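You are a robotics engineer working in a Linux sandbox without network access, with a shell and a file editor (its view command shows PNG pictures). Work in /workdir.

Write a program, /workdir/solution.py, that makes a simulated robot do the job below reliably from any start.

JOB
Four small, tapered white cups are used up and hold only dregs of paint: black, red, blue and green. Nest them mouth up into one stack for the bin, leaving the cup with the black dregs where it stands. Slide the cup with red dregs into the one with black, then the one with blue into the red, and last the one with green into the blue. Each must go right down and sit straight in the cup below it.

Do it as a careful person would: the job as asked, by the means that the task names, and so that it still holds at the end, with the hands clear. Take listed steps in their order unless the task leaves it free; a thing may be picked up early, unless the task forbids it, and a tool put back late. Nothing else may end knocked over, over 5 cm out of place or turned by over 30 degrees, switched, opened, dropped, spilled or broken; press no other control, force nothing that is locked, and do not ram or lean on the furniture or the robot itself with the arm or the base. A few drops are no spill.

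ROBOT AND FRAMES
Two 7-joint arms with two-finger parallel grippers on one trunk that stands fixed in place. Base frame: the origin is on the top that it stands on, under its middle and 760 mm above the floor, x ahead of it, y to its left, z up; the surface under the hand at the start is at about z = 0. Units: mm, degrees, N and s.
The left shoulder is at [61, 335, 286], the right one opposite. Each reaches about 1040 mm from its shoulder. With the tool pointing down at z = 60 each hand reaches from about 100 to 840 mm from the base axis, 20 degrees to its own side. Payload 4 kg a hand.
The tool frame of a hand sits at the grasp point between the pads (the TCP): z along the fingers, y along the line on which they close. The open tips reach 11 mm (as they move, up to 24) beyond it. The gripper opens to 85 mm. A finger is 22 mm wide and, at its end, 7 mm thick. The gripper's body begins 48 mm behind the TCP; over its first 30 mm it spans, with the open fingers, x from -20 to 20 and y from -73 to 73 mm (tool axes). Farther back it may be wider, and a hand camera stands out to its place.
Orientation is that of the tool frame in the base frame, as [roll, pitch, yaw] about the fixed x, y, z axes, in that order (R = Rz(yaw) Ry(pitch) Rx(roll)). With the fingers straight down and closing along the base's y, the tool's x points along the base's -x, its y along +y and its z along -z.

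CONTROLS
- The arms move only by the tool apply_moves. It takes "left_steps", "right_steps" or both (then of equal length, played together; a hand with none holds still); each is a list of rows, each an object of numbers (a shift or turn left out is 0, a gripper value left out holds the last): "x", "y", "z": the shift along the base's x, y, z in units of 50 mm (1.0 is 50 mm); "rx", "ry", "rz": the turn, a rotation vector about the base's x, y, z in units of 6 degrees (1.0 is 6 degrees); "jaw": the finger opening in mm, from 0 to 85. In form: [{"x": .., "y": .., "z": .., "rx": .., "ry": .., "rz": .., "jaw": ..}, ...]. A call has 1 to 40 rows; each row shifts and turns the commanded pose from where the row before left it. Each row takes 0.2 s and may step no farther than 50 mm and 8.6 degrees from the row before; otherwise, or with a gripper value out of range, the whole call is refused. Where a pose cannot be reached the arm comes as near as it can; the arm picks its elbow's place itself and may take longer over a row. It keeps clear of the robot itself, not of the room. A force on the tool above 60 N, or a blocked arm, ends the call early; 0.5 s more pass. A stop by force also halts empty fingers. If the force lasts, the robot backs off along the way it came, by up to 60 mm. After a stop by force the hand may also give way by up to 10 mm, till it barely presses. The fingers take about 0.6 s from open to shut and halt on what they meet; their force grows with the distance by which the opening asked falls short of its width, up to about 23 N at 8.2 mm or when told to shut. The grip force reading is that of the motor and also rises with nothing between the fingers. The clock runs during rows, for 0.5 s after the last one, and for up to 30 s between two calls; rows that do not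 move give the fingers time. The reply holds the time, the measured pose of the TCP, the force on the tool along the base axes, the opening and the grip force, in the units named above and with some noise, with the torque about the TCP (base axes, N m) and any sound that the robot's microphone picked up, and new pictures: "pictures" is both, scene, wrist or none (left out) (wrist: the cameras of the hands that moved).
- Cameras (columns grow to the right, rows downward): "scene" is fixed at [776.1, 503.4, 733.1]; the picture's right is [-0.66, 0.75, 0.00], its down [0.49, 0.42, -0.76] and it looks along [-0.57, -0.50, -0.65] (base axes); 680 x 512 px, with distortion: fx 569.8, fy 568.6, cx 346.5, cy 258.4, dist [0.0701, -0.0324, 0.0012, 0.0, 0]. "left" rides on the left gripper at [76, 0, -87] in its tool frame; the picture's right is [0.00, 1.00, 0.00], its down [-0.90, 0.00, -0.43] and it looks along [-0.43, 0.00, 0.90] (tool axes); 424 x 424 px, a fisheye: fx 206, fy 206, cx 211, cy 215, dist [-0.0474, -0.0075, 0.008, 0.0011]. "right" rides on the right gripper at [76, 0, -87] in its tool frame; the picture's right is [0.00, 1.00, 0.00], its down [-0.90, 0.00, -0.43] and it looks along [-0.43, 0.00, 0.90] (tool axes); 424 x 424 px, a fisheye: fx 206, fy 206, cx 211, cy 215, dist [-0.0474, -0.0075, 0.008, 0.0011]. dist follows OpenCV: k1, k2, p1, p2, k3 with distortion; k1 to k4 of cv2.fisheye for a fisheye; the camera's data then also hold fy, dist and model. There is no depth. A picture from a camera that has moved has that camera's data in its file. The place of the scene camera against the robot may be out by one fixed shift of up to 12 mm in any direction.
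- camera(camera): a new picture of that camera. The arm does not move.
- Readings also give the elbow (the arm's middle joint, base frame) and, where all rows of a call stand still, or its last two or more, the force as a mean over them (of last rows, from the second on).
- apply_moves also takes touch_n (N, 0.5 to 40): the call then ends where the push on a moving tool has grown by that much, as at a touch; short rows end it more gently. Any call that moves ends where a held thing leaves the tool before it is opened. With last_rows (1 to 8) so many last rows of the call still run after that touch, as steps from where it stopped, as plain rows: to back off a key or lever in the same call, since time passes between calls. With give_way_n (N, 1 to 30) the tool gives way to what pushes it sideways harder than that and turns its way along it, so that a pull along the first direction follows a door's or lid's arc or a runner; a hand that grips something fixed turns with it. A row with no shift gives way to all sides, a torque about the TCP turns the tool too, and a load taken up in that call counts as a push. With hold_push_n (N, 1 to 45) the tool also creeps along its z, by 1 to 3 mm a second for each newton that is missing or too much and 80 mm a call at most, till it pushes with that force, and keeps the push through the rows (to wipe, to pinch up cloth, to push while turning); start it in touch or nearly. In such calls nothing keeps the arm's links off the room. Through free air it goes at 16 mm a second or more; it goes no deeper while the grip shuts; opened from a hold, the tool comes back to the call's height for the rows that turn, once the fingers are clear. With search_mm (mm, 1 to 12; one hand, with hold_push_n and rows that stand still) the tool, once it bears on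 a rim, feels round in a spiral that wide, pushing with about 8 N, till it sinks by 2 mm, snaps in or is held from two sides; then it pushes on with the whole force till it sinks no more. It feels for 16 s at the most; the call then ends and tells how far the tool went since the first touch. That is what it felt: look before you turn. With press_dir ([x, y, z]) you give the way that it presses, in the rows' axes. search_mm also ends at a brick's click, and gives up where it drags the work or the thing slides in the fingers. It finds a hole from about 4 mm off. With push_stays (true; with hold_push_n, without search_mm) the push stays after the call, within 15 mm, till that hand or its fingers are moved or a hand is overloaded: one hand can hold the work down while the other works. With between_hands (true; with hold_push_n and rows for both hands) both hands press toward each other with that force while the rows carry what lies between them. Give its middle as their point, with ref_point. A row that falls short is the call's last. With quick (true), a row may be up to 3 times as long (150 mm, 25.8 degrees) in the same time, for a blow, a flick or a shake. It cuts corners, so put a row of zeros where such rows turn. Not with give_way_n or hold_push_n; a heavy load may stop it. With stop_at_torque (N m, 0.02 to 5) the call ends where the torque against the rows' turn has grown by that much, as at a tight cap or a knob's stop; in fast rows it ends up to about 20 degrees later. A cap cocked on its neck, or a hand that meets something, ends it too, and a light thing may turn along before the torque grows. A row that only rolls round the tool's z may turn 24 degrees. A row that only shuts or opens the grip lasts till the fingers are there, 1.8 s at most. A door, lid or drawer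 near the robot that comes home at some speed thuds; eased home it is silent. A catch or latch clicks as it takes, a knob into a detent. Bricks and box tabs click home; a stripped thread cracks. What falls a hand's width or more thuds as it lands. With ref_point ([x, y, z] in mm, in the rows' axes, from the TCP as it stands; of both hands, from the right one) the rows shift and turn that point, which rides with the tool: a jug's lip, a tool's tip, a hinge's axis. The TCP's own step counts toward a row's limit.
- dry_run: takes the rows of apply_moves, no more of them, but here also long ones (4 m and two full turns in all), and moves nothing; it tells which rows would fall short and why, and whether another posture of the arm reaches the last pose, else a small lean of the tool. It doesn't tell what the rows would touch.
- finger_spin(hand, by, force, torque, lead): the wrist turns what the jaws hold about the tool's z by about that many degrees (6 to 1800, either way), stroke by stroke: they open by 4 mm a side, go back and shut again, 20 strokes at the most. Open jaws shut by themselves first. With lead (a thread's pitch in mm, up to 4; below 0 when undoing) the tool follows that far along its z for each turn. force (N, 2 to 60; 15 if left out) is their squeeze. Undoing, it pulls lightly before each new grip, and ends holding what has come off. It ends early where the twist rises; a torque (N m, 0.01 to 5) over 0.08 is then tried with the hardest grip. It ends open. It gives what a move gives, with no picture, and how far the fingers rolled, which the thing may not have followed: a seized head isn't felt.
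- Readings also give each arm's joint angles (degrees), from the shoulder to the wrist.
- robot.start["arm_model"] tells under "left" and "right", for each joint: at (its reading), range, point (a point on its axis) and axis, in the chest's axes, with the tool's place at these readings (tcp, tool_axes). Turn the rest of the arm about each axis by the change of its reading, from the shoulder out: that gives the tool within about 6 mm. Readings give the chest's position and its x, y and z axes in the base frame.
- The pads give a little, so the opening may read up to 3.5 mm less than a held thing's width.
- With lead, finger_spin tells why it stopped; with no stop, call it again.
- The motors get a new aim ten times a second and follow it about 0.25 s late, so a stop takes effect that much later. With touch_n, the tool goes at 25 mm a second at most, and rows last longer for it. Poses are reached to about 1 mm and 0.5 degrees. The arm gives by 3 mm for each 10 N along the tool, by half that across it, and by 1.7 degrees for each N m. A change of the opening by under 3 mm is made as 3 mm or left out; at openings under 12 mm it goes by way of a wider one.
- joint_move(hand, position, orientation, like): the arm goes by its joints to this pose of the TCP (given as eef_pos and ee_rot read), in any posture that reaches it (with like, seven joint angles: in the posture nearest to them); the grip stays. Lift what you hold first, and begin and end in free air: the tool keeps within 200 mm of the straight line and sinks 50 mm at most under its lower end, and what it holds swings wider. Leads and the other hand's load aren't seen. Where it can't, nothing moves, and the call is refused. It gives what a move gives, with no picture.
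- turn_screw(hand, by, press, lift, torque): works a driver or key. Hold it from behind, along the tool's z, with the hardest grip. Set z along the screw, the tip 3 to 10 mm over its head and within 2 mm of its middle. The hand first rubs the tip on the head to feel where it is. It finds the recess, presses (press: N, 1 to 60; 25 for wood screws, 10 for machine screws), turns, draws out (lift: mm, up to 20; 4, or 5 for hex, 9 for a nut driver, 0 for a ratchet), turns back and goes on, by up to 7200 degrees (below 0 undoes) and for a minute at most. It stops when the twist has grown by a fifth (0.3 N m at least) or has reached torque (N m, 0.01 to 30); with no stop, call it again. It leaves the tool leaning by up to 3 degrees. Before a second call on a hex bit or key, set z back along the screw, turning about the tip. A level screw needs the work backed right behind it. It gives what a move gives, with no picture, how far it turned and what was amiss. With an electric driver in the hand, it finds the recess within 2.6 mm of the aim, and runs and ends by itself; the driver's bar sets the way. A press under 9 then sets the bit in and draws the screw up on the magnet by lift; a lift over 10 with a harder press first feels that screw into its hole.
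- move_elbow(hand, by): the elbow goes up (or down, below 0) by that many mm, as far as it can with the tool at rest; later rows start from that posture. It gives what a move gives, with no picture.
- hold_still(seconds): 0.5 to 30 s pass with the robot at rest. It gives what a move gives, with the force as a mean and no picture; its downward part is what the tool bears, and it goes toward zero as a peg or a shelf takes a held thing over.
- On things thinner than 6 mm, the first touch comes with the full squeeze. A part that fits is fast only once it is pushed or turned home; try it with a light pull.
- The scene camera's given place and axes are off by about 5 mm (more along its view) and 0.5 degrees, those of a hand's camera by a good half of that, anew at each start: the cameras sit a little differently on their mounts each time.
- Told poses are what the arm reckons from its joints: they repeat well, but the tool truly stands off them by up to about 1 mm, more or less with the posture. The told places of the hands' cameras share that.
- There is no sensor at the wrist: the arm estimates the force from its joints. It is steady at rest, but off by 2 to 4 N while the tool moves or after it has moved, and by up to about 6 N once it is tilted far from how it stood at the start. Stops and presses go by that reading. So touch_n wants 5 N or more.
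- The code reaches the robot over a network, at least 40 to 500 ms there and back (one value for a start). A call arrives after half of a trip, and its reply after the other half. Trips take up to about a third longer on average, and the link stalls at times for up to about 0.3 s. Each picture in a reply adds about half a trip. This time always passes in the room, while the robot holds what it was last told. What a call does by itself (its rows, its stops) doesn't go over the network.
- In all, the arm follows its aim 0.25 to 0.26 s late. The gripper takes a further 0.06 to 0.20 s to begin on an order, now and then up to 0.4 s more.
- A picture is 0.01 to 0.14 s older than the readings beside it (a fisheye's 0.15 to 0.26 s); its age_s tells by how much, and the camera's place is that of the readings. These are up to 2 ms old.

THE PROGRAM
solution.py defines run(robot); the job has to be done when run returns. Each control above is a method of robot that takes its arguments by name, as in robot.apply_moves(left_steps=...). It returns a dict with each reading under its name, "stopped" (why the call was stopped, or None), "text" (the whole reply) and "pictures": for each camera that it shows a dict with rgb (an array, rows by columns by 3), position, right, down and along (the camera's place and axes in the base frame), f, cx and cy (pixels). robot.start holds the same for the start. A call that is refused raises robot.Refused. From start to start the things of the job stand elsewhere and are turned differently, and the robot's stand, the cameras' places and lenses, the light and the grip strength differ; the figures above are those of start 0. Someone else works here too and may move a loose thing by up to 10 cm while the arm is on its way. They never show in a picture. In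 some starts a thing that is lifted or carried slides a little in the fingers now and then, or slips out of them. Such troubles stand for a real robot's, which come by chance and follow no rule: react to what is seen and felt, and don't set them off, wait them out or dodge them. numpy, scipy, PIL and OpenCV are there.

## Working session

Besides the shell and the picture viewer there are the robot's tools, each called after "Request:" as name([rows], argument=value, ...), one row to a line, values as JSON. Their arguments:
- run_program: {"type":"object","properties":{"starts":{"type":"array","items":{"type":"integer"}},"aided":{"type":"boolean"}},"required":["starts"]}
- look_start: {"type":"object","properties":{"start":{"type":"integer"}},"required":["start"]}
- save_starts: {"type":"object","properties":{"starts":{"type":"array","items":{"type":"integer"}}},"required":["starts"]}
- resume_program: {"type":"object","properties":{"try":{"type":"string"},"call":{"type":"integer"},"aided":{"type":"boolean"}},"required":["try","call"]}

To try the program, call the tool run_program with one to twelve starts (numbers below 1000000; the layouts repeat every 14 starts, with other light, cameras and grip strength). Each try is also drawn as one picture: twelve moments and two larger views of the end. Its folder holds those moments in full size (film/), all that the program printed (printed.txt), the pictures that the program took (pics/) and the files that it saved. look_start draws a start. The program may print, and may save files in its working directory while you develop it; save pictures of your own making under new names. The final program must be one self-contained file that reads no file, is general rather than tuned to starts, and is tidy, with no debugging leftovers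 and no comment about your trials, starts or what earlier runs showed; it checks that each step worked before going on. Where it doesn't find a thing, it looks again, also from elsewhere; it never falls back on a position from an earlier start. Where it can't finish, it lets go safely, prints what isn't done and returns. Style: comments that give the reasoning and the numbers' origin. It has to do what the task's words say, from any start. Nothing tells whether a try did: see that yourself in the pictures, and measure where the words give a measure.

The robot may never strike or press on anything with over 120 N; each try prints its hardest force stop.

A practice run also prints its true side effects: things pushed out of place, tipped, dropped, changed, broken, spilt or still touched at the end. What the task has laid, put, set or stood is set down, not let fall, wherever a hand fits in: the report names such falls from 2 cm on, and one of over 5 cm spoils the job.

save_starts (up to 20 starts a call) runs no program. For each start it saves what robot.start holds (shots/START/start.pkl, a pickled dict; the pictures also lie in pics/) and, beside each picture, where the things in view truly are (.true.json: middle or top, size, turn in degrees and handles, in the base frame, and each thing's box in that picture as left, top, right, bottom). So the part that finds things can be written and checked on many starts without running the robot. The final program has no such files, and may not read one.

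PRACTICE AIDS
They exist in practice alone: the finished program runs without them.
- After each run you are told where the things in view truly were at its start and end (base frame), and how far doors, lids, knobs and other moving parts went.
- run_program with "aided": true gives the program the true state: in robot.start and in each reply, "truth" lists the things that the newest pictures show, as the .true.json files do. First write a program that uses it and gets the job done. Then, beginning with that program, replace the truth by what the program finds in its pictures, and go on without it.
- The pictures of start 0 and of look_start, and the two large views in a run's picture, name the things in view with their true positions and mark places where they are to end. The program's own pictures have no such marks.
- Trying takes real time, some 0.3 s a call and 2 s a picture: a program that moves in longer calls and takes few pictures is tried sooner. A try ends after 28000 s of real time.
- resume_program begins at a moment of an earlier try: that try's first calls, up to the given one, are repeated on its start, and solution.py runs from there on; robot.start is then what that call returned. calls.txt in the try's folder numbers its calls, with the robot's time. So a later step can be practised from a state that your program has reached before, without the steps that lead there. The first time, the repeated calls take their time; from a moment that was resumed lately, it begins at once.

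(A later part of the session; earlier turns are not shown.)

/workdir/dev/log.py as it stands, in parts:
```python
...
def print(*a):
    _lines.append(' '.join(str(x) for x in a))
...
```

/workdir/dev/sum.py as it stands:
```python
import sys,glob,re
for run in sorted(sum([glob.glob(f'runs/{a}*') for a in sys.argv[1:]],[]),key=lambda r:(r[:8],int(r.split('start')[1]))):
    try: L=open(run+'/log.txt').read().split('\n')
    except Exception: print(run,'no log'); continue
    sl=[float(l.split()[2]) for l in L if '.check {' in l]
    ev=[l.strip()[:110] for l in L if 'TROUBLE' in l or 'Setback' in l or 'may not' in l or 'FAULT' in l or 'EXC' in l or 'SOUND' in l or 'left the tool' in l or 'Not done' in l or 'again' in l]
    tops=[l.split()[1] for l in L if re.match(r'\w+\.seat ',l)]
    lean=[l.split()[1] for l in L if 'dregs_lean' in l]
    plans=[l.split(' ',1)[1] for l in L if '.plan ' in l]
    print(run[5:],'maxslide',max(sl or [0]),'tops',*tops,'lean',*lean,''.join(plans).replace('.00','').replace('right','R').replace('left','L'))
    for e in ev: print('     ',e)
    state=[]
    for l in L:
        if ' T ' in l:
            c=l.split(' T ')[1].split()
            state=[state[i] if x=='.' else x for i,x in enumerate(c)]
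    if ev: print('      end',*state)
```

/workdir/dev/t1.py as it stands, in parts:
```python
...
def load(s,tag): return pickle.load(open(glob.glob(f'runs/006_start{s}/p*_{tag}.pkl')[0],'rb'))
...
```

Request:
run_program(starts=[60,61,62,63,64,65,66,67,68,69], aided=true)

```text
start 60: the program ran to its end; ended at 143 s after 114 calls; force stops 0; side effects: none; picture: runs/017_start60/film.png
truly, at the start (base frame, mm): small cup middle [222.0, -100.0, 29.0], turned -135.0 degrees; black paint cup middle [220.0, 0.0, 29.0], turned -90.0 degrees; small cup middle [207.0, 145.0, 29.0], turned 95.0 degrees; small cup middle [139.0, 26.0, 29.0], turned 93.0 degrees; gold stirring stick middle [460.0, -28.0, 92.0], turned -145.0 degrees; gold paint cup middle [474.0, -18.0, 69.0], turned -90.0 degrees; white paint cup middle [590.0, 430.0, 59.0], turned -90.0 degrees; hair dryer middle [359.0, 357.0, 24.0], turned -50.0 degrees; nozzle cap middle [597.0, -249.0, 154.0], turned -90.0 degrees; riser block middle [377.0, 123.0, 12.0], turned -94.0 degrees; gold paint flip lid middle [473.0, -340.0, 98.0], turned to -0.0 degrees (shut 0.0, open 150.0); flip-top cap middle [473.0, -340.0, 88.0], turned -168.0 degrees; canvas middle [500.0, 0.0, 31.0], turned -90.0 degrees; screw cap middle [433.0, -414.0, 133.0], turned -162.0 degrees; hair dryer cord middle [699.0, 329.0, 17.0]; squeeze bottle middle [597.0, -249.0, 69.0], turned -90.0 degrees
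truly, at the end (base frame, mm): small cup middle [236.0, -85.0, 29.0], turned -156.0 degrees; black paint cup middle [220.0, 0.0, 29.0], turned -90.0 degrees; small cup middle [207.0, 145.0, 29.0], turned 95.0 degrees; small cup middle [139.0, 26.0, 29.0], turned 93.0 degrees; screw cap middle [433.0, -414.0, 133.0], turned -162.0 degrees; gold paint flip lid middle [473.0, -340.0, 98.0], turned to -0.0 degrees (shut 0.0, open 150.0); screw cap middle [610.0, -520.0, 213.0], turned -110.0 degrees; flip-top cap middle [473.0, -340.0, 88.0], turned -168.0 degrees; silicone oil bottle middle [433.0, -414.0, 70.0], turned -162.0 degrees; nozzle cap middle [597.0, -249.0, 154.0], turned -90.0 degrees; metallic gold paint bottle middle [473.0, -340.0, 46.0], turned -168.0 degrees; hair dryer middle [359.0, 357.0, 24.0], turned -50.0 degrees; white paint cup middle [590.0, 430.0, 59.0], turned -90.0 degrees; paint conditioner bottle middle [610.0, -520.0, 110.0], turned -110.0 degrees; squeeze bottle middle [597.0, -249.0, 69.0], turned -90.0 degrees; spray bottle trigger middle [688.0, 645.0, 225.0], turned to -0.0 degrees (shut 0.0, open 20.0)
truly, parts that move: gold paint flip lid turns from 0 (shut) to 150 (open) degrees: -0 at the start, -0 to -0 on the way, -0 at the end; spray bottle trigger turns from 0 (shut) to 20 (open) degrees: -0 at the start, -0 to -0 on the way, -0 at the end; hair dryer switch slides from 0 (shut) to 20 (open) mm: -0 at the start, -0 to -0 on the way, -0 at the end

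start 61: the program ran to its end; ended at 133 s after 100 calls; force stops 0; side effects: none; picture: runs/017_start61/film.png
truly, at the start (base frame, mm): small cup middle [230.0, -130.0, 29.0], turned -90.0 degrees; black paint cup middle [202.0, 38.0, 29.0], turned 95.0 degrees; small cup middle [238.0, 162.0, 29.0], turned -95.0 degrees; small cup middle [122.0, 55.0, 29.0], turned 112.0 degrees; nozzle cap middle [597.0, -249.0, 154.0], turned -90.0 degrees; gold stirring stick middle [460.0, -28.0, 92.0], turned -145.0 degrees; gold paint cup middle [474.0, -18.0, 69.0], turned -90.0 degrees; gold paint flip lid middle [473.0, -340.0, 98.0], turned to -0.0 degrees (shut 0.0, open 150.0); flip-top cap middle [473.0, -340.0, 88.0], turned -168.0 degrees; screw cap middle [433.0, -414.0, 133.0], turned -162.0 degrees; squeeze bottle middle [597.0, -249.0, 69.0], turned -90.0 degrees; canvas middle [500.0, 0.0, 31.0], turned -90.0 degrees; metallic gold paint bottle middle [473.0, -340.0, 46.0], turned -168.0 degrees; hair dryer switch middle [388.0, 333.0, 25.0], slid to -0.0 (shut 0.0, open 20.0); silicone oil bottle middle [433.0, -414.0, 70.0], turned -162.0 degrees; absorbent pad middle [556.0, 1.0, 1.0], its own corners [[279.0, 274.0, 1.0], [273.0, -265.0, 1.0], [833.0, -271.0, 1.0], [839.0, 268.0, 1.0]], 100% lying open
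truly, at the end (base frame, mm): small cup middle [204.0, 38.0, 55.0], turned -94.0 degrees; black paint cup middle [204.0, 38.0, 29.0], turned 92.0 degrees; small cup middle [204.0, 38.0, 81.0], turned -97.0 degrees; small cup middle [204.0, 38.0, 107.0], turned 102.0 degrees; screw cap middle [433.0, -414.0, 133.0], turned -162.0 degrees; gold paint flip lid middle [473.0, -340.0, 98.0], turned to -0.0 degrees (shut 0.0, open 150.0); screw cap middle [610.0, -520.0, 213.0], turned -110.0 degrees; flip-top cap middle [473.0, -340.0, 88.0], turned -168.0 degrees; silicone oil bottle middle [433.0, -414.0, 70.0], turned -162.0 degrees; nozzle cap middle [597.0, -249.0, 154.0], turned -90.0 degrees; metallic gold paint bottle middle [473.0, -340.0, 46.0], turned -168.0 degrees; hair dryer middle [359.0, 357.0, 24.0], turned -50.0 degrees; hair dryer switch middle [388.0, 333.0, 25.0], slid to -0.0 (shut 0.0, open 20.0); white paint cup middle [590.0, 430.0, 59.0], turned -90.0 degrees; paint conditioner bottle middle [610.0, -520.0, 110.0], turned -110.0 degrees; squeeze bottle middle [597.0, -249.0, 69.0], turned -90.0 degrees
truly, parts that move: gold paint flip lid turns from 0 (shut) to 150 (open) degrees: -0 at the start, -0 to -0 on the way, -0 at the end; hair dryer switch slides from 0 (shut) to 20 (open) mm: -0 at the start, -0 to -0 on the way, -0 at the end; spray bottle trigger turns from 0 (shut) to 20 (open) degrees: -0 at the start, -0 to -0 on the way, -0 at the end

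start 62: the program ran to its end; ended at 126 s after 83 calls; force stops 0; side effects: none; picture: runs/017_start62/film.png
truly, at the start (base frame, mm): small cup middle [230.0, -80.0, 29.0], turned -90.0 degrees; black paint cup middle [206.0, 76.0, 29.0], turned 141.0 degrees; small cup middle [235.0, 201.0, 29.0], turned 171.0 degrees; small cup middle [130.0, 120.0, 29.0], turned -90.0 degrees; hair dryer switch middle [388.0, 383.0, 25.0], slid to -0.0 (shut 0.0, open 20.0); gold stirring stick middle [460.0, 22.0, 92.0], turned -145.0 degrees; hair dryer middle [359.0, 407.0, 24.0], turned -50.0 degrees; gold paint cup middle [474.0, 32.0, 69.0], turned -90.0 degrees; white paint cup middle [590.0, 480.0, 59.0], turned -90.0 degrees; nozzle cap middle [597.0, -199.0, 154.0], turned -90.0 degrees; canvas middle [500.0, 50.0, 31.0], turned -90.0 degrees; gold paint flip lid middle [473.0, -290.0, 98.0], turned to -0.0 degrees (shut 0.0, open 150.0); flip-top cap middle [473.0, -290.0, 88.0], turned -168.0 degrees; hair dryer cord middle [699.0, 379.0, 17.0]; screw cap middle [433.0, -364.0, 133.0], turned -162.0 degrees; squeeze bottle middle [597.0, -199.0, 69.0], turned -90.0 degrees
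truly, at the end (base frame, mm): small cup middle [206.0, 77.0, 55.0], turned -87.0 degrees; black paint cup middle [206.0, 77.0, 29.0], turned 140.0 degrees; small cup middle [206.0, 77.0, 81.0], turned 150.0 degrees; small cup middle [207.0, 77.0, 108.0], turned -45.0 degrees; screw cap middle [433.0, -364.0, 133.0], turned -162.0 degrees; screw cap middle [610.0, -470.0, 213.0], turned -110.0 degrees; gold paint flip lid middle [473.0, -290.0, 98.0], turned to -0.0 degrees (shut 0.0, open 150.0); silicone oil bottle middle [433.0, -364.0, 70.0], turned -162.0 degrees; hair dryer middle [359.0, 407.0, 24.0], turned -50.0 degrees; hair dryer switch middle [388.0, 383.0, 25.0], slid to -0.0 (shut 0.0, open 20.0); paint conditioner bottle middle [610.0, -470.0, 110.0], turned -110.0 degrees; metallic gold paint bottle middle [473.0, -290.0, 46.0], turned -168.0 degrees; nozzle cap middle [597.0, -199.0, 154.0], turned -90.0 degrees; stirring stick middle [457.0, -563.0, 5.0], turned -85.0 degrees; stirring stick middle [479.0, -557.0, 5.0], turned -88.0 degrees; stick tray middle [490.0, -560.0, 8.0], turned -86.0 degrees
truly, parts that move: hair dryer switch slides from 0 (shut) to 20 (open) mm: -0 at the start, -0 to -0 on the way, -0 at the end; gold paint flip lid turns from 0 (shut) to 150 (open) degrees: -0 at the start, -0 to -0 on the way, -0 at the end; spray bottle trigger turns from 0 (shut) to 20 (open) degrees: -0 at the start, -0 to -0 on the way, -0 at the end

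start 63: the program ran to its end; ended at 135 s after 86 calls; force stops 0; side effects: none; picture: runs/017_start63/film.png
truly, at the start (base frame, mm): small cup middle [224.0, -98.0, 29.0], turned 36.0 degrees; black paint cup middle [220.0, 50.0, 29.0], turned -90.0 degrees; small cup middle [186.0, 189.0, 29.0], turned -139.0 degrees; small cup middle [115.0, 74.0, 29.0], turned -93.0 degrees; gold stirring stick middle [460.0, 22.0, 92.0], turned -145.0 degrees; gold paint cup middle [474.0, 32.0, 69.0], turned -90.0 degrees; riser block middle [377.0, -74.0, 12.0], turned -91.0 degrees; canvas middle [500.0, 50.0, 31.0], turned -90.0 degrees; hair dryer switch middle [388.0, 383.0, 25.0], slid to -0.0 (shut 0.0, open 20.0); hair dryer middle [359.0, 407.0, 24.0], turned -50.0 degrees; nozzle cap middle [597.0, -199.0, 154.0], turned -90.0 degrees; white paint cup middle [590.0, 480.0, 59.0], turned -90.0 degrees; absorbent pad middle [556.0, 51.0, 1.0], its own corners [[279.0, 324.0, 1.0], [273.0, -215.0, 1.0], [833.0, -221.0, 1.0], [839.0, 318.0, 1.0]], 100% lying open; gold paint flip lid middle [473.0, -290.0, 98.0], turned to -0.0 degrees (shut 0.0, open 150.0); flip-top cap middle [473.0, -290.0, 88.0], turned -168.0 degrees; squeeze bottle middle [597.0, -199.0, 69.0], turned -90.0 degrees
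truly, at the end (base frame, mm): small cup middle [224.0, 50.0, 55.0], turned 36.0 degrees; black paint cup middle [224.0, 50.0, 29.0], turned -89.0 degrees; small cup middle [224.0, 50.0, 81.0], turned -150.0 degrees; small cup middle [224.0, 50.0, 108.0], turned -93.0 degrees; screw cap middle [433.0, -364.0, 133.0], turned -162.0 degrees; screw cap middle [610.0, -470.0, 213.0], turned -110.0 degrees; gold paint flip lid middle [473.0, -290.0, 98.0], turned to -0.0 degrees (shut 0.0, open 150.0); silicone oil bottle middle [433.0, -364.0, 70.0], turned -162.0 degrees; hair dryer middle [359.0, 407.0, 24.0], turned -50.0 degrees; hair dryer switch middle [388.0, 383.0, 25.0], slid to -0.0 (shut 0.0, open 20.0); paint conditioner bottle middle [610.0, -470.0, 110.0], turned -110.0 degrees; metallic gold paint bottle middle [473.0, -290.0, 46.0], turned -168.0 degrees; nozzle cap middle [597.0, -199.0, 154.0], turned -90.0 degrees; stirring stick middle [457.0, -563.0, 5.0], turned -85.0 degrees; stirring stick middle [479.0, -557.0, 5.0], turned -88.0 degrees; stick tray middle [490.0, -560.0, 8.0], turned -86.0 degrees
truly, parts that move: hair dryer switch slides from 0 (shut) to 20 (open) mm: -0 at the start, -0 to -0 on the way, -0 at the end; gold paint flip lid turns from 0 (shut) to 150 (open) degrees: -0 at the start, -0 to -0 on the way, -0 at the end; spray bottle trigger turns from 0 (shut) to 20 (open) degrees: -0 at the start, -0 to -0 on the way, -0 at the end

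start 64: the program ran to its end; ended at 140 s after 86 calls; force stops 0; side effects: none; picture: runs/017_start64/film.png
truly, at the start (base frame, mm): small cup middle [229.0, -104.0, 29.0], turned 82.0 degrees; black paint cup middle [186.0, -2.0, 29.0], turned 175.0 degrees; small cup middle [193.0, 153.0, 29.0], turned -42.0 degrees; small cup middle [99.0, 22.0, 29.0], turned -3.0 degrees; gold stirring stick middle [460.0, -28.0, 92.0], turned -145.0 degrees; hair dryer switch middle [388.0, 333.0, 25.0], slid to -0.0 (shut 0.0, open 20.0); gold paint cup middle [474.0, -18.0, 69.0], turned -90.0 degrees; hair dryer middle [359.0, 357.0, 24.0], turned -50.0 degrees; canvas middle [500.0, 0.0, 31.0], turned -90.0 degrees; nozzle cap middle [597.0, -249.0, 154.0], turned -90.0 degrees; gold paint flip lid middle [473.0, -340.0, 98.0], turned to -0.0 degrees (shut 0.0, open 150.0); flip-top cap middle [473.0, -340.0, 88.0], turned -168.0 degrees; white paint cup middle [590.0, 430.0, 59.0], turned -90.0 degrees; screw cap middle [433.0, -414.0, 133.0], turned -162.0 degrees; absorbent pad middle [556.0, 1.0, 1.0], its own corners [[279.0, 274.0, 1.0], [273.0, -265.0, 1.0], [833.0, -271.0, 1.0], [839.0, 268.0, 1.0]], 100% lying open; squeeze bottle middle [597.0, -249.0, 69.0], turned -90.0 degrees
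truly, at the end (base frame, mm): small cup middle [187.0, -3.0, 55.0], turned 95.0 degrees; black paint cup middle [187.0, -3.0, 29.0], turned 175.0 degrees; small cup middle [188.0, -3.0, 82.0], turned -47.0 degrees; small cup middle [188.0, -3.0, 108.0], turned -3.0 degrees; screw cap middle [433.0, -414.0, 133.0], turned -162.0 degrees; gold paint flip lid middle [473.0, -340.0, 98.0], turned to -0.0 degrees (shut 0.0, open 150.0); screw cap middle [610.0, -520.0, 213.0], turned -110.0 degrees; silicone oil bottle middle [433.0, -414.0, 70.0], turned -162.0 degrees; nozzle cap middle [597.0, -249.0, 154.0], turned -90.0 degrees; metallic gold paint bottle middle [473.0, -340.0, 46.0], turned -168.0 degrees; hair dryer middle [359.0, 357.0, 24.0], turned -50.0 degrees; hair dryer switch middle [388.0, 333.0, 25.0], slid to -0.0 (shut 0.0, open 20.0); white paint cup middle [590.0, 430.0, 59.0], turned -90.0 degrees; paint conditioner bottle middle [610.0, -520.0, 110.0], turned -110.0 degrees; squeeze bottle middle [597.0, -249.0, 69.0], turned -90.0 degrees; sponge middle [555.0, 585.0, 16.0]
truly, parts that move: hair dryer switch slides from 0 (shut) to 20 (open) mm: -0 at the start, -0 to -0 on the way, -0 at the end; gold paint flip lid turns from 0 (shut) to 150 (open) degrees: -0 at the start, -0 to -0 on the way, -0 at the end; spray bottle trigger turns from 0 (shut) to 20 (open) degrees: -0 at the start, -0 to -0 on the way, -0 at the end

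start 65: the program ran to its end; ended at 125 s after 82 calls; force stops 0; side effects: none; picture: runs/017_start65/film.png
truly, at the start (base frame, mm): small cup middle [230.0, -130.0, 29.0], turned -90.0 degrees; black paint cup middle [233.0, 3.0, 29.0], turned -135.0 degrees; small cup middle [192.0, 145.0, 29.0], turned 117.0 degrees; small cup middle [134.0, 39.0, 29.0], turned 40.0 degrees; gold stirring stick middle [460.0, -28.0, 92.0], turned -145.0 degrees; gold paint cup middle [474.0, -18.0, 69.0], turned -90.0 degrees; hair dryer middle [359.0, 357.0, 24.0], turned -50.0 degrees; riser block middle [377.0, 123.0, 12.0], turned -94.0 degrees; riser block middle [377.0, -124.0, 12.0], turned -91.0 degrees; nozzle cap middle [597.0, -249.0, 154.0], turned -90.0 degrees; gold paint flip lid middle [473.0, -340.0, 98.0], turned to -0.0 degrees (shut 0.0, open 150.0); canvas middle [500.0, 0.0, 31.0], turned -90.0 degrees; flip-top cap middle [473.0, -340.0, 88.0], turned -168.0 degrees; white paint cup middle [590.0, 430.0, 59.0], turned -90.0 degrees; screw cap middle [433.0, -414.0, 133.0], turned -162.0 degrees; squeeze bottle middle [597.0, -249.0, 69.0], turned -90.0 degrees
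truly, at the end (base frame, mm): small cup middle [231.0, 5.0, 56.0], turned -98.0 degrees; black paint cup middle [231.0, 5.0, 29.0], turned -136.0 degrees; small cup middle [231.0, 5.0, 82.0], turned 114.0 degrees; small cup middle [231.0, 5.0, 108.0], turned 5.0 degrees; screw cap middle [433.0, -414.0, 133.0], turned -162.0 degrees; gold paint flip lid middle [473.0, -340.0, 98.0], turned to -0.0 degrees (shut 0.0, open 150.0); screw cap middle [610.0, -520.0, 213.0], turned -110.0 degrees; flip-top cap middle [473.0, -340.0, 88.0], turned -168.0 degrees; silicone oil bottle middle [433.0, -414.0, 70.0], turned -162.0 degrees; nozzle cap middle [597.0, -249.0, 154.0], turned -90.0 degrees; hair dryer middle [359.0, 357.0, 24.0], turned -50.0 degrees; metallic gold paint bottle middle [473.0, -340.0, 46.0], turned -168.0 degrees; hair dryer switch middle [388.0, 333.0, 25.0], slid to -0.0 (shut 0.0, open 20.0); paint conditioner bottle middle [610.0, -520.0, 110.0], turned -110.0 degrees; squeeze bottle middle [597.0, -249.0, 69.0], turned -90.0 degrees; stirring stick middle [479.0, -607.0, 5.0], turned -88.0 degrees
truly, parts that move: gold paint flip lid turns from 0 (shut) to 150 (open) degrees: -0 at the start, -0 to -0 on the way, -0 at the end; spray bottle trigger turns from 0 (shut) to 20 (open) degrees: -0 at the start, -0 to -0 on the way, -0 at the end; hair dryer switch slides from 0 (shut) to 20 (open) mm: -0 at the start, -0 to -0 on the way, -0 at the end

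start 66: the program ran to its end; ended at 131 s after 88 calls; force stops 0; side effects: none; picture: runs/017_start66/film.png
truly, at the start (base frame, mm): small cup middle [222.0, -233.0, 29.0], turned -39.0 degrees; black paint cup middle [207.0, -23.0, 29.0], turned 107.0 degrees; small cup middle [188.0, 111.0, 29.0], turned -92.0 degrees; small cup middle [130.0, 20.0, 29.0], turned -90.0 degrees; nozzle cap middle [597.0, -299.0, 154.0], turned -90.0 degrees; gold paint flip lid middle [473.0, -390.0, 98.0], turned to -0.0 degrees (shut 0.0, open 150.0); flip-top cap middle [473.0, -390.0, 88.0], turned -168.0 degrees; screw cap middle [433.0, -464.0, 133.0], turned -162.0 degrees; squeeze bottle middle [597.0, -299.0, 69.0], turned -90.0 degrees; metallic gold paint bottle middle [473.0, -390.0, 46.0], turned -168.0 degrees; gold stirring stick middle [460.0, -78.0, 92.0], turned -145.0 degrees; silicone oil bottle middle [433.0, -464.0, 70.0], turned -162.0 degrees; gold paint cup middle [474.0, -68.0, 69.0], turned -90.0 degrees; riser block middle [377.0, -174.0, 12.0], turned -91.0 degrees; riser block middle [377.0, 73.0, 12.0], turned -94.0 degrees; canvas middle [500.0, -50.0, 31.0], turned -90.0 degrees
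truly, at the end (base frame, mm): small cup middle [209.0, -24.0, 55.0], turned 0.0 degrees; black paint cup middle [208.0, -24.0, 29.0], turned 105.0 degrees; small cup middle [209.0, -24.0, 81.0], turned -86.0 degrees; small cup middle [208.0, -24.0, 107.0], turned -89.0 degrees; screw cap middle [433.0, -464.0, 133.0], turned -162.0 degrees; gold paint flip lid middle [473.0, -390.0, 98.0], turned to -0.0 degrees (shut 0.0, open 150.0); flip-top cap middle [473.0, -390.0, 88.0], turned -168.0 degrees; screw cap middle [610.0, -570.0, 213.0], turned -110.0 degrees; nozzle cap middle [597.0, -299.0, 154.0], turned -90.0 degrees; silicone oil bottle middle [433.0, -464.0, 70.0], turned -162.0 degrees; metallic gold paint bottle middle [473.0, -390.0, 46.0], turned -168.0 degrees; hair dryer middle [359.0, 307.0, 24.0], turned -50.0 degrees; hair dryer switch middle [388.0, 283.0, 25.0], slid to -0.0 (shut 0.0, open 20.0); squeeze bottle middle [597.0, -299.0, 69.0], turned -90.0 degrees; paint conditioner bottle middle [610.0, -570.0, 110.0], turned -110.0 degrees; jar lid middle [703.0, -371.0, 68.0], turned -152.0 degrees
truly, parts that move: gold paint flip lid turns from 0 (shut) to 150 (open) degrees: -0 at the start, -0 to -0 on the way, -0 at the end; hair dryer switch slides from 0 (shut) to 20 (open) mm: -0 at the start, -0 to -0 on the way, -0 at the end; spray bottle trigger turns from 0 (shut) to 20 (open) degrees: -0 at the start, -0 to -0 on the way, -0 at the end

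start 67: the program ran to its end; ended at 135 s after 88 calls; force stops 0; side effects: none; picture: runs/017_start67/film.png
truly, at the start (base frame, mm): small cup middle [230.0, -80.0, 29.0], turned -90.0 degrees; black paint cup middle [181.0, 32.0, 29.0], turned -131.0 degrees; small cup middle [220.0, 180.0, 29.0], turned -90.0 degrees; small cup middle [130.0, 120.0, 29.0], turned -90.0 degrees; gold stirring stick middle [460.0, 22.0, 92.0], turned -145.0 degrees; gold paint cup middle [474.0, 32.0, 69.0], turned -90.0 degrees; hair dryer middle [359.0, 407.0, 24.0], turned -50.0 degrees; nozzle cap middle [597.0, -199.0, 154.0], turned -90.0 degrees; canvas middle [500.0, 50.0, 31.0], turned -90.0 degrees; white paint cup middle [590.0, 480.0, 59.0], turned -90.0 degrees; gold paint flip lid middle [473.0, -290.0, 98.0], turned to -0.0 degrees (shut 0.0, open 150.0); flip-top cap middle [473.0, -290.0, 88.0], turned -168.0 degrees; screw cap middle [433.0, -364.0, 133.0], turned -162.0 degrees; squeeze bottle middle [597.0, -199.0, 69.0], turned -90.0 degrees; metallic gold paint bottle middle [473.0, -290.0, 46.0], turned -168.0 degrees; absorbent pad middle [556.0, 51.0, 1.0], its own corners [[279.0, 324.0, 1.0], [273.0, -215.0, 1.0], [833.0, -221.0, 1.0], [839.0, 318.0, 1.0]], 100% lying open
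truly, at the end (base frame, mm): small cup middle [231.0, -77.0, 29.0], turned -91.0 degrees; black paint cup middle [181.0, 32.0, 29.0], turned -131.0 degrees; small cup middle [220.0, 180.0, 29.0], turned -90.0 degrees; small cup middle [130.0, 120.0, 29.0], turned -90.0 degrees; screw cap middle [433.0, -364.0, 133.0], turned -162.0 degrees; screw cap middle [610.0, -470.0, 213.0], turned -110.0 degrees; gold paint flip lid middle [473.0, -290.0, 98.0], turned to -0.0 degrees (shut 0.0, open 150.0); flip-top cap middle [473.0, -290.0, 88.0], turned -168.0 degrees; silicone oil bottle middle [433.0, -364.0, 70.0], turned -162.0 degrees; hair dryer middle [359.0, 407.0, 24.0], turned -50.0 degrees; paint conditioner bottle middle [610.0, -470.0, 110.0], turned -110.0 degrees; metallic gold paint bottle middle [473.0, -290.0, 46.0], turned -168.0 degrees; nozzle cap middle [597.0, -199.0, 154.0], turned -90.0 degrees; white paint cup middle [590.0, 480.0, 59.0], turned -90.0 degrees; stirring stick middle [457.0, -563.0, 5.0], turned -85.0 degrees; stirring stick middle [479.0, -557.0, 5.0], turned -88.0 degrees
truly, parts that move: gold paint flip lid turns from 0 (shut) to 150 (open) degrees: -0 at the start, -0 to -0 on the way, -0 at the end; spray bottle trigger turns from 0 (shut) to 20 (open) degrees: -0 at the start, -0 to -0 on the way, -0 at the end; hair dryer switch slides from 0 (shut) to 20 (open) mm: -0 at the start, -0 to -0 on the way, -0 at the end

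start 68: the program ran to its end; ended at 124 s after 84 calls; force stops 0; side effects: none; picture: runs/017_start68/film.png
truly, at the start (base frame, mm): small cup middle [239.0, -76.0, 29.0], turned -86.0 degrees; black paint cup middle [221.0, 40.0, 29.0], turned -103.0 degrees; small cup middle [220.0, 180.0, 29.0], turned -90.0 degrees; small cup middle [146.0, 107.0, 29.0], turned -172.0 degrees; white paint cup middle [590.0, 480.0, 59.0], turned -90.0 degrees; gold stirring stick middle [460.0, 23.0, 92.0], turned -145.0 degrees; hair dryer middle [359.0, 407.0, 24.0], turned -50.0 degrees; spray bottle trigger middle [687.0, 696.0, 225.0], turned to -0.0 degrees (shut 0.0, open 20.0); hair dryer switch middle [387.0, 383.0, 25.0], slid to -0.0 (shut 0.0, open 20.0); gold paint cup middle [474.0, 32.0, 69.0], turned -90.0 degrees; sponge middle [555.0, 635.0, 16.0]; nozzle cap middle [597.0, -199.0, 154.0], turned -90.0 degrees; riser block middle [377.0, -74.0, 12.0], turned -91.0 degrees; hair dryer cord middle [699.0, 379.0, 17.0]; canvas middle [500.0, 50.0, 31.0], turned -90.0 degrees; gold paint flip lid middle [473.0, -290.0, 98.0], turned to -0.0 degrees (shut 0.0, open 150.0)
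truly, at the end (base frame, mm): small cup middle [221.0, 40.0, 56.0], turned -83.0 degrees; black paint cup middle [221.0, 40.0, 29.0], turned -100.0 degrees; small cup middle [221.0, 40.0, 82.0], turned -83.0 degrees; small cup middle [221.0, 40.0, 108.0], turned -103.0 degrees; screw cap middle [433.0, -364.0, 133.0], turned -162.0 degrees; screw cap middle [610.0, -470.0, 213.0], turned -110.0 degrees; gold paint flip lid middle [473.0, -290.0, 98.0], turned to -0.0 degrees (shut 0.0, open 150.0); silicone oil bottle middle [433.0, -364.0, 70.0], turned -162.0 degrees; hair dryer middle [359.0, 407.0, 24.0], turned -50.0 degrees; hair dryer switch middle [387.0, 383.0, 25.0], slid to -0.0 (shut 0.0, open 20.0); paint conditioner bottle middle [610.0, -470.0, 110.0], turned -110.0 degrees; metallic gold paint bottle middle [473.0, -290.0, 46.0], turned -168.0 degrees; nozzle cap middle [597.0, -199.0, 154.0], turned -90.0 degrees; white paint cup middle [590.0, 480.0, 59.0], turned -90.0 degrees; stirring stick middle [457.0, -563.0, 5.0], turned -84.0 degrees; stirring stick middle [479.0, -557.0, 5.0], turned -87.0 degrees
truly, parts that move: spray bottle trigger turns from 0 (shut) to 20 (open) degrees: -0 at the start, -0 to -0 on the way, -0 at the end; hair dryer switch slides from 0 (shut) to 20 (open) mm: -0 at the start, -0 to -0 on the way, -0 at the end; gold paint flip lid turns from 0 (shut) to 150 (open) degrees: -0 at the start, -0 to -0 on the way, -0 at the end

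start 69: the program ran to its end; ended at 125 s after 92 calls; force stops 0; side effects: none; picture: runs/017_start69/film.png
truly, at the start (base frame, mm): small cup middle [230.0, -130.0, 29.0], turned -90.0 degrees; black paint cup middle [176.0, -15.0, 29.0], turned 153.0 degrees; small cup middle [220.0, 130.0, 29.0], turned -90.0 degrees; small cup middle [143.0, 66.0, 29.0], turned -18.0 degrees; nozzle cap middle [597.0, -249.0, 154.0], turned -90.0 degrees; gold paint flip lid middle [473.0, -340.0, 98.0], turned to -0.0 degrees (shut 0.0, open 150.0); flip-top cap middle [473.0, -340.0, 88.0], turned -168.0 degrees; gold stirring stick middle [460.0, -28.0, 92.0], turned -145.0 degrees; screw cap middle [433.0, -414.0, 133.0], turned -162.0 degrees; gold paint cup middle [474.0, -18.0, 69.0], turned -90.0 degrees; squeeze bottle middle [597.0, -249.0, 69.0], turned -90.0 degrees; riser block middle [377.0, -124.0, 12.0], turned -91.0 degrees; metallic gold paint bottle middle [473.0, -340.0, 46.0], turned -168.0 degrees; hair dryer switch middle [388.0, 333.0, 25.0], slid to -0.0 (shut 0.0, open 20.0); canvas middle [500.0, 0.0, 31.0], turned -90.0 degrees; silicone oil bottle middle [433.0, -414.0, 70.0], turned -162.0 degrees
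truly, at the end (base frame, mm): small cup middle [179.0, -14.0, 55.0], turned -94.0 degrees; black paint cup middle [179.0, -14.0, 29.0], turned 156.0 degrees; small cup middle [179.0, -14.0, 81.0], turned -89.0 degrees; small cup middle [179.0, -14.0, 108.0], turned -16.0 degrees; screw cap middle [433.0, -414.0, 133.0], turned -162.0 degrees; gold paint flip lid middle [473.0, -340.0, 98.0], turned to -0.0 degrees (shut 0.0, open 150.0); screw cap middle [610.0, -520.0, 213.0], turned -110.0 degrees; flip-top cap middle [473.0, -340.0, 88.0], turned -168.0 degrees; silicone oil bottle middle [433.0, -414.0, 70.0], turned -162.0 degrees; nozzle cap middle [597.0, -249.0, 154.0], turned -90.0 degrees; hair dryer middle [359.0, 357.0, 24.0], turned -50.0 degrees; metallic gold paint bottle middle [473.0, -340.0, 46.0], turned -168.0 degrees; hair dryer switch middle [388.0, 333.0, 25.0], slid to -0.0 (shut 0.0, open 20.0); white paint cup middle [590.0, 430.0, 59.0], turned -90.0 degrees; paint conditioner bottle middle [610.0, -520.0, 110.0], turned -110.0 degrees; squeeze bottle middle [597.0, -249.0, 69.0], turned -90.0 degrees
truly, parts that move: gold paint flip lid turns from 0 (shut) to 150 (open) degrees: -0 at the start, -0 to -0 on the way, -0 at the end; hair dryer switch slides from 0 (shut) to 20 (open) mm: -0 at the start, -0 to -0 on the way, -0 at the end; spray bottle trigger turns from 0 (shut) to 20 (open) degrees: -0 at the start, -0 to -0 on the way, -0 at the end
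```

```bash
cd /workdir; python3 dev/sum.py 017
```

```text
017_start60 maxslide 0 tops lean (red (R 1 20))
      FAULT giveup 1
      Setback: injected.
      Setback: injected.
      Setback: injected.
      Setback: injected.
      Setback: injected.
      Setback: injected.
      Setback: the right arm did not get through.
      Setback: the right arm did not get through.
      Not done: the red cup into the black one.
      Not done: the blue cup into the red one.
      Not done: the green cup into the blue one.
      end 236,-85,29/0 220,0,29/0 207,145,29/0 139,26,29/0
017_start61 maxslide 4.44 tops lean 0.05 0.19 0.41 (red (R -1 0))(red (R -1 0))(blue (R -1 0))(green (R -1 10))
      FAULT setdown 1
      Setback: injected.
      end 204,38,55/0 204,38,29/0 204,38,81/0 204,38,107/0
017_start62 maxslide 2.46 tops lean 1.17 0.53 0.49 (red (L 1 0))(red (L 1 0))(blue (L 1 20))(green (L 1 -50))
      FAULT left 1
      end 206,77,55/0 206,77,29/0 206,77,81/0 207,77,108/0
017_start63 maxslide 1.04 tops lean 0.12 0.34 0.34 (red (L 1 0))(red (L 1 0))(blue (L 1 10))(green (R -1 0))(green (R -1 0))
      FAULT left 1
      end 224,50,55/0 224,50,29/0 224,50,81/0 224,50,108/0
017_start64 maxslide 1.49 tops lean 0.57 0.37 0.13 (red (R -1 -10))(blue (L 1 0))(blue (L 1 0))(green (L 1 0))
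      FAULT left 2
      end 187,-3,55/0 187,-3,29/0 188,-3,82/0 188,-3,108/0
017_start65 maxslide 0.28 tops lean 0.34 0.78 0.37 (red (R -1 0))(blue (R 1 0))(green (L -1 40))(green (L -1 40))
      FAULT left 3
      end 231,5,56/0 231,5,29/0 231,5,82/0 231,5,108/0
017_start66 maxslide 9.01 tops lean 0.61 0.57 0.49 (red (R -1 -40))(blue (L 1 0))(blue (L 1 0))(green (L -1 0))
      FAULT left 2
      end 209,-24,55/0 208,-24,29/0 209,-24,81/0 208,-24,107/0
017_start67 maxslide 0 tops lean (red (R 1 0))
      FAULT giveup 1
      Setback: injected.
      Setback: injected.
      Setback: injected.
      Setback: injected.
      Setback: the right arm did not get through.
      Setback: the right arm did not get through.
      Setback: the right arm did not get through.
      Setback: the right arm did not get through.
      Not done: the red cup into the black one.
      Not done: the blue cup into the red one.
      Not done: the green cup into the blue one.
      end 231,-77,29/0 181,32,29/0 220,180,29/0 130,120,29/0
017_start68 maxslide 0.16 tops lean 0.21 1.20 0.40 (red (R 1 0))(blue (L 1 0))(blue (L 1 0))(green (L 1 -70))
      FAULT left 2
      end 221,40,56/0 221,40,29/0 221,40,82/1 221,40,108/1
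017_start69 maxslide 1.07 tops lean 0.14 0.22 0.23 (red (R -1 0))(blue (R 1 0))(green (R -1 0))(green (R -1 0))
      FAULT setdown 3
      Setback: injected.
      end 179,-14,55/0 179,-14,29/0 179,-14,81/0 179,-14,108/0
```

```bash
cd /workdir; grep -v " T \| pic " runs/017_start67/log.txt | cut -c1-200 | tail -28; sed -n '20,60p' runs/017_start67/calls.txt | cut -c1-170
```

```text
FAULT giveup 1
take_up.calibrate [ 0.5  0.2  2.8  0.2 -0.1 -0. ]
take_stock.take_up {black [180.   31.5  57. ] red [229.3 -81.4  57. ] blue [220.1 179.7  57. ] green [129.  119.9  57. ]}
inspect.fit_rim ([180.7  30.5  57. ] 27.80 1.00)
my_inspect.inspect True
my_plan.plan (red (right 1 0.00))
pinch.fit_rim ([226.8 -80.7  57. ] 28.77 0.75)
learn.calibrate [-0.2 -2.   6.7  0.3 -0.1 -0.2]
Setback: injected.
take_stock.survey {black [180.3  32.3  57. ] blue [220.1 179.   57. ] green [130.  120.1  57. ]}
Setback: injected.
take_stock.survey {black [180.5  32.1  57. ] blue [220.4 178.7  57. ] green [130.2 119.9  57. ]}
Setback: injected.
take_stock.survey {black [180.4  32.2  57. ] blue [220.2 178.8  57. ] green [130.1 120.   57. ]}
Setback: injected.
take_stock.survey {black [181.1  31.5  57. ]}
Setback: the right arm did not get through.
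take_stock.survey {black [181.1  31.5  57. ]}
Setback: the right arm did not get through.
take_stock.survey {black [181.1  31.5  57. ]}
Setback: the right arm did not get through.
take_stock.survey {black [181.1  31.5  57. ]}
Setback: the right arm did not get through.
      #84 STOP row 4 (right hand): the force on the tool changed by as much as was a
lower.let_go 57.00
Not done: the red cup into the black one.
Not done: the blue cup into the red one.
Not done: the green cup into the blue one.
20 36.7 s apply_moves
21 38.2 s apply_moves
22 39.6 s apply_moves
23 40.9 s apply_moves
24 41.3 s camera
25 43.8 s apply_moves
26 44.1 s camera
27 46.3 s apply_moves
28 46.6 s camera
29 49.3 s apply_moves
30 49.6 s camera
31 52.1 s apply_moves
32 52.4 s camera
33 54.6 s apply_moves
34 54.9 s camera
35 57.9 s apply_moves
36 59.3 s apply_moves
37 60.7 s apply_moves
38 62.2 s apply_moves
39 62.5 s camera
40 64.9 s apply_moves
41 65.2 s camera
42 67.4 s apply_moves
43 67.9 s camera
44 70.3 s apply_moves
45 70.5 s camera
46 73.0 s apply_moves
47 73.3 s camera
48 75.5 s apply_moves
49 75.8 s camera
50 78.8 s apply_moves
51 80.1 s apply_moves
52 81.6 s apply_moves
53 83.0 s apply_moves
54 83.3 s camera
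55 85.7 s apply_moves
56 86.0 s camera
57 88.3 s apply_moves
58 88.6 s camera
59 91.0 s apply_moves
60 91.3 s camera
```

```bash
cd /workdir; python3 - <<'E'
import pickle,glob,numpy as np
for r in ('017_start67','017_start60'):
  print(r)
  for f in sorted(glob.glob(f'runs/{r}/p*.pkl'))[5:]:
    d=pickle.load(open(f,'rb')); l=d['last']
    print(f[-13:],d['call'],l['right_eef_pos'],l['right_ee_rot'],l['right_joint angles'],l['right_elbow'])
E
grep -n "STOP" runs/017_start67/log.txt runs/017_start60/log.txt
```

```text
017_start67
p06_right.pkl 18 [228.0, -103.4, 61.7] [-172.9, 0.1, 0.0] [44.6, 23.7, -4.2, 140.8, -16.9, 10.7, -31.9] [183.9, -215.0, 671.0]
p07_right.pkl 24 [150.9, 1.2, 176.3] [-172.9, 0.1, 0.0] [71.2, 10.7, -1.5, 122.7, -3.0, 39.9, -70.4] [90.1, -258.1, 699.1]
p08_right.pkl 26 [150.0, -149.0, 176.5] [-172.9, 0.1, -0.1] [61.1, -7.8, 3.5, 142.0, -5.3, 40.0, -53.8] [36.9, -382.0, 703.1]
p09_right.pkl 28 [260.7, -149.0, 176.6] [-172.9, 0.1, 0.0] [50.9, 2.9, 16.6, 132.1, -10.3, 41.5, -26.8] [78.9, -315.0, 706.0]
p10_right.pkl 30 [260.6, 1.3, 176.9] [-172.8, 0.1, 0.0] [66.4, 16.2, 13.8, 115.1, -11.8, 44.1, -45.2] [112.9, -222.9, 688.9]
p11_right.pkl 32 [260.9, 151.3, 176.5] [-172.8, 0.1, 0.0] [73.1, 31.2, 11.9, 90.4, -11.8, 53.2, -56.6] [129.0, -122.0, 645.0]
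p12_right.pkl 34 [150.5, 151.0, 176.5] [-172.9, 0.1, -0.1] [87.6, 27.2, 13.7, 97.5, -10.6, 49.5, -69.4] [73.9, -136.2, 659.0]
p13_right.pkl 39 [150.9, 0.7, 176.3] [-173.1, -0.2, 0.0] [83.4, 10.6, 12.4, 122.9, -6.6, 40.4, -66.5] [74.0, -253.0, 699.0]
p14_right.pkl 41 [150.3, -148.6, 176.3] [-173.2, -0.2, 0.0] [75.4, -8.3, 15.3, 142.2, -1.7, 39.7, -58.9] [51.0, -389.2, 702.1]
p15_right.pkl 43 [260.9, -148.9, 176.2] [-173.1, -0.2, -0.1] [64.5, 2.9, 30.6, 132.5, -10.7, 41.5, -26.2] [75.7, -311.0, 706.2]
p16_right.pkl 45 [260.6, 2.2, 176.2] [-172.8, 0.1, -0.1] [77.8, 17.2, 28.1, 115.4, -17.8, 45.1, -39.0] [92.9, -207.0, 687.1]
p17_right.pkl 47 [260.7, 151.8, 176.2] [-172.9, 0.1, -0.1] [82.3, 32.5, 26.4, 90.7, -21.4, 55.2, -48.7] [96.9, -105.0, 639.0]
p18_right.pkl 49 [150.8, 151.4, 176.5] [-172.9, 0.1, -0.1] [96.0, 28.4, 26.1, 97.7, -18.4, 51.0, -62.5] [45.1, -128.1, 655.2]
p19_right.pkl 54 [150.9, 1.4, 175.7] [-172.9, 0.1, -0.1] [96.2, 11.1, 27.8, 123.4, -11.9, 40.7, -60.6] [57.0, -246.0, 698.1]
p20_right.pkl 56 [150.7, -149.0, 175.9] [-172.9, 0.1, -0.1] [94.0, -10.1, 31.9, 142.8, 3.1, 39.6, -64.6] [70.9, -399.9, 700.9]
p21_right.pkl 58 [261.6, -149.0, 175.9] [-172.9, 0.1, -0.2] [84.0, 3.4, 52.3, 133.0, -13.2, 42.0, -22.4] [71.1, -301.0, 705.9]
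p22_right.pkl 60 [261.0, 1.2, 175.5] [-172.9, 0.1, -0.1] [91.5, 20.0, 46.9, 116.0, -26.6, 47.8, -29.5] [63.0, -182.1, 680.0]
p23_right.pkl 62 [260.8, 151.7, 176.0] [-172.8, 0.1, -0.1] [91.7, 35.6, 42.5, 91.2, -32.2, 58.9, -39.9] [60.0, -82.0, 625.9]
p24_right.pkl 64 [150.6, 151.4, 176.5] [-172.9, 0.1, -0.1] [107.5, 31.8, 44.3, 98.2, -30.1, 54.7, -52.2] [-1.0, -113.1, 641.0]
p25_right.pkl 69 [151.2, 1.7, 175.1] [-173.1, -0.1, -0.1] [113.3, 13.5, 48.7, 123.8, -19.3, 42.3, -52.3] [26.1, -233.0, 694.0]
p26_right.pkl 71 [151.0, -148.8, 175.5] [-173.1, -0.1, -0.1] [113.9, -13.5, 47.0, 143.1, 11.2, 40.2, -75.4] [104.9, -412.0, 696.0]
p27_right.pkl 73 [261.5, -148.6, 175.4] [-173.1, -0.1, -0.1] [139.8, -10.8, 98.9, 133.4, 8.4, 40.6, -46.5] [123.9, -367.0, 700.1]
017_start60
p06_right.pkl 18 [229.4, -122.2, 61.7] [-173.0, 0.1, 19.9] [30.2, 24.7, -16.5, 140.6, 2.1, 12.7, -27.1] [213.0, -247.1, 668.9]
p07_right.pkl 24 [149.9, -0.3, 176.4] [-172.9, 0.0, -0.2] [55.3, 11.7, -20.2, 122.4, 3.5, 39.8, -77.7] [111.7, -264.8, 697.9]
p08_right.pkl 26 [149.4, -150.1, 176.3] [-172.9, 0.0, -0.1] [42.0, -7.8, -13.2, 141.7, -9.0, 40.4, -48.8] [20.1, -374.0, 702.1]
p09_right.pkl 28 [261.0, -150.5, 176.4] [-172.8, -0.1, -0.2] [33.1, 3.2, -1.7, 131.9, -8.8, 41.1, -28.6] [82.0, -321.9, 705.9]
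p10_right.pkl 30 [260.0, -0.0, 175.9] [-172.9, 0.0, -0.1] [49.2, 16.5, -7.7, 114.9, -2.6, 42.8, -54.8] [141.1, -244.0, 690.0]
p11_right.pkl 32 [259.9, 150.2, 176.5] [-172.9, -0.1, -0.1] [61.2, 31.2, -6.6, 90.2, 0.9, 52.1, -67.3] [169.1, -141.8, 646.1]
p12_right.pkl 34 [150.1, 149.5, 176.6] [-172.9, -0.1, -0.1] [73.8, 27.3, -6.5, 97.1, 2.4, 48.8, -81.0] [119.1, -147.0, 660.1]
p13_right.pkl 39 [149.8, -0.3, 176.6] [-172.9, 0.0, -0.1] [63.2, 11.0, -11.0, 122.6, 0.3, 39.8, -74.2] [100.2, -262.0, 699.0]
p14_right.pkl 41 [150.0, -150.5, 176.3] [-172.9, 0.0, -0.2] [51.7, -7.8, -4.7, 142.0, -7.0, 40.1, -51.4] [27.9, -379.0, 703.1]
p15_right.pkl 43 [260.2, -150.5, 176.2] [-172.8, -0.1, -0.2] [42.2, 2.9, 7.6, 132.2, -9.5, 41.2, -27.8] [80.0, -319.0, 705.9]
p16_right.pkl 45 [259.9, 0.3, 176.5] [-172.8, 0.0, -0.1] [58.6, 16.0, 4.0, 115.1, -7.5, 43.3, -49.7] [124.9, -234.1, 689.9]
p17_right.pkl 47 [260.2, 149.6, 175.8] [-172.9, 0.0, -0.1] [67.6, 30.8, 3.3, 90.6, -5.9, 52.3, -61.6] [146.9, -132.0, 647.0]
p18_right.pkl 49 [150.0, 149.7, 176.5] [-172.9, -0.1, -0.1] [80.6, 26.9, 3.2, 97.4, -3.8, 48.8, -75.6] [97.0, -143.1, 661.1]
p19_right.pkl 54 [150.0, -0.0, 176.6] [-172.9, -0.1, -0.1] [71.8, 10.5, -1.0, 122.9, -2.8, 39.8, -70.9] [88.8, -259.1, 699.9]
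p20_right.pkl 56 [150.2, -150.0, 176.2] [-172.9, -0.1, -0.1] [65.7, -8.1, 7.4, 142.3, -4.1, 39.8, -55.5] [40.9, -386.1, 701.9]
p21_right.pkl 58 [261.0, -150.4, 176.3] [-172.8, -0.1, -0.2] [55.3, 2.7, 21.5, 132.5, -10.4, 41.3, -26.4] [78.0, -315.0, 705.9]
p22_right.pkl 60 [260.6, 0.7, 175.8] [-172.9, 0.0, -0.1] [68.6, 16.3, 16.4, 115.4, -12.7, 43.9, -44.3] [108.8, -220.9, 689.0]
p23_right.pkl 62 [259.9, 149.6, 175.8] [-172.9, 0.0, -0.1] [74.8, 31.1, 14.2, 90.9, -13.1, 53.1, -55.6] [123.0, -119.9, 644.8]
p24_right.pkl 64 [150.5, 149.5, 176.3] [-172.9, -0.1, -0.1] [89.1, 27.2, 15.7, 97.8, -11.6, 49.6, -68.6] [69.0, -135.9, 659.0]
p25_right.pkl 69 [149.7, 0.3, 177.0] [-172.9, -0.1, -0.1] [83.1, 10.3, 11.9, 123.2, -6.7, 40.2, -66.7] [75.0, -254.0, 700.0]
p26_right.pkl 71 [150.0, -150.2, 175.9] [-172.9, -0.1, -0.2] [78.6, -8.8, 18.5, 142.7, -1.0, 39.5, -59.6] [53.0, -392.0, 701.9]
p27_right.pkl 73 [260.7, -149.9, 176.2] [-172.8, -0.1, -0.2] [68.0, 2.7, 34.8, 132.9, -11.3, 41.4, -25.2] [75.0, -310.9, 706.0]
p28_right.pkl 75 [259.7, 0.9, 176.9] [-172.8, -0.1, -0.1] [78.8, 17.0, 29.3, 115.8, -18.0, 45.1, -38.8] [90.0, -207.9, 687.0]
p29_right.pkl 77 [259.7, 150.6, 175.8] [-172.9, 0.0, -0.1] [82.9, 32.4, 27.1, 91.1, -21.7, 55.0, -48.6] [93.8, -105.0, 639.9]
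p30_right.pkl 79 [149.8, 149.8, 176.8] [-172.9, -0.1, -0.1] [97.8, 28.4, 28.4, 98.1, -19.5, 51.1, -61.6] [39.0, -128.0, 654.1]
p31_right.pkl 84 [150.6, 0.1, 176.2] [-172.9, -0.1, -0.1] [97.4, 10.9, 28.9, 123.7, -11.8, 40.6, -60.8] [55.2, -247.0, 698.0]
p32_right.pkl 86 [150.6, -150.1, 176.0] [-172.9, -0.1, -0.1] [91.3, -10.0, 29.2, 142.9, 2.6, 39.5, -64.2] [68.0, -399.9, 701.1]
p33_right.pkl 88 [260.8, -150.2, 176.7] [-172.8, -0.1, -0.2] [84.8, 2.8, 52.9, 133.2, -12.4, 41.8, -23.2] [70.0, -305.1, 706.0]
p34_right.pkl 90 [260.4, 0.6, 176.1] [-172.8, -0.1, -0.1] [91.0, 19.4, 45.9, 116.2, -25.7, 47.4, -30.5] [65.0, -185.0, 681.1]
p35_right.pkl 92 [260.5, 150.4, 176.2] [-172.9, -0.1, -0.1] [91.3, 35.1, 41.5, 91.4, -31.3, 58.3, -40.6] [61.2, -84.9, 627.9]
p36_right.pkl 94 [150.0, 150.4, 176.1] [-172.9, -0.1, -0.1] [107.0, 31.3, 43.1, 98.4, -29.1, 54.1, -53.1] [2.2, -115.1, 643.0]
p37_right.pkl 99 [150.9, 0.0, 175.9] [-172.9, -0.1, -0.1] [112.0, 12.7, 47.0, 124.1, -18.2, 41.9, -53.4] [30.1, -237.0, 695.1]
p38_right.pkl 101 [150.9, -149.9, 176.3] [-173.0, -0.1, -0.1] [112.9, -13.7, 46.1, 143.2, 11.2, 40.4, -75.3] [103.8, -415.0, 696.0]
p39_right.pkl 103 [261.3, -149.6, 176.9] [-173.0, 0.1, -0.1] [140.0, -8.9, 101.2, 133.2, 4.8, 40.8, -41.9] [113.1, -358.2, 703.0]
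runs/017_start67/log.txt:99:      #84 STOP row 4 (right hand): the force on the tool changed by as much as was a
runs/017_start60/log.txt:123:      #110 STOP row 8 (right hand): the force on the tool changed by as much as was a
```

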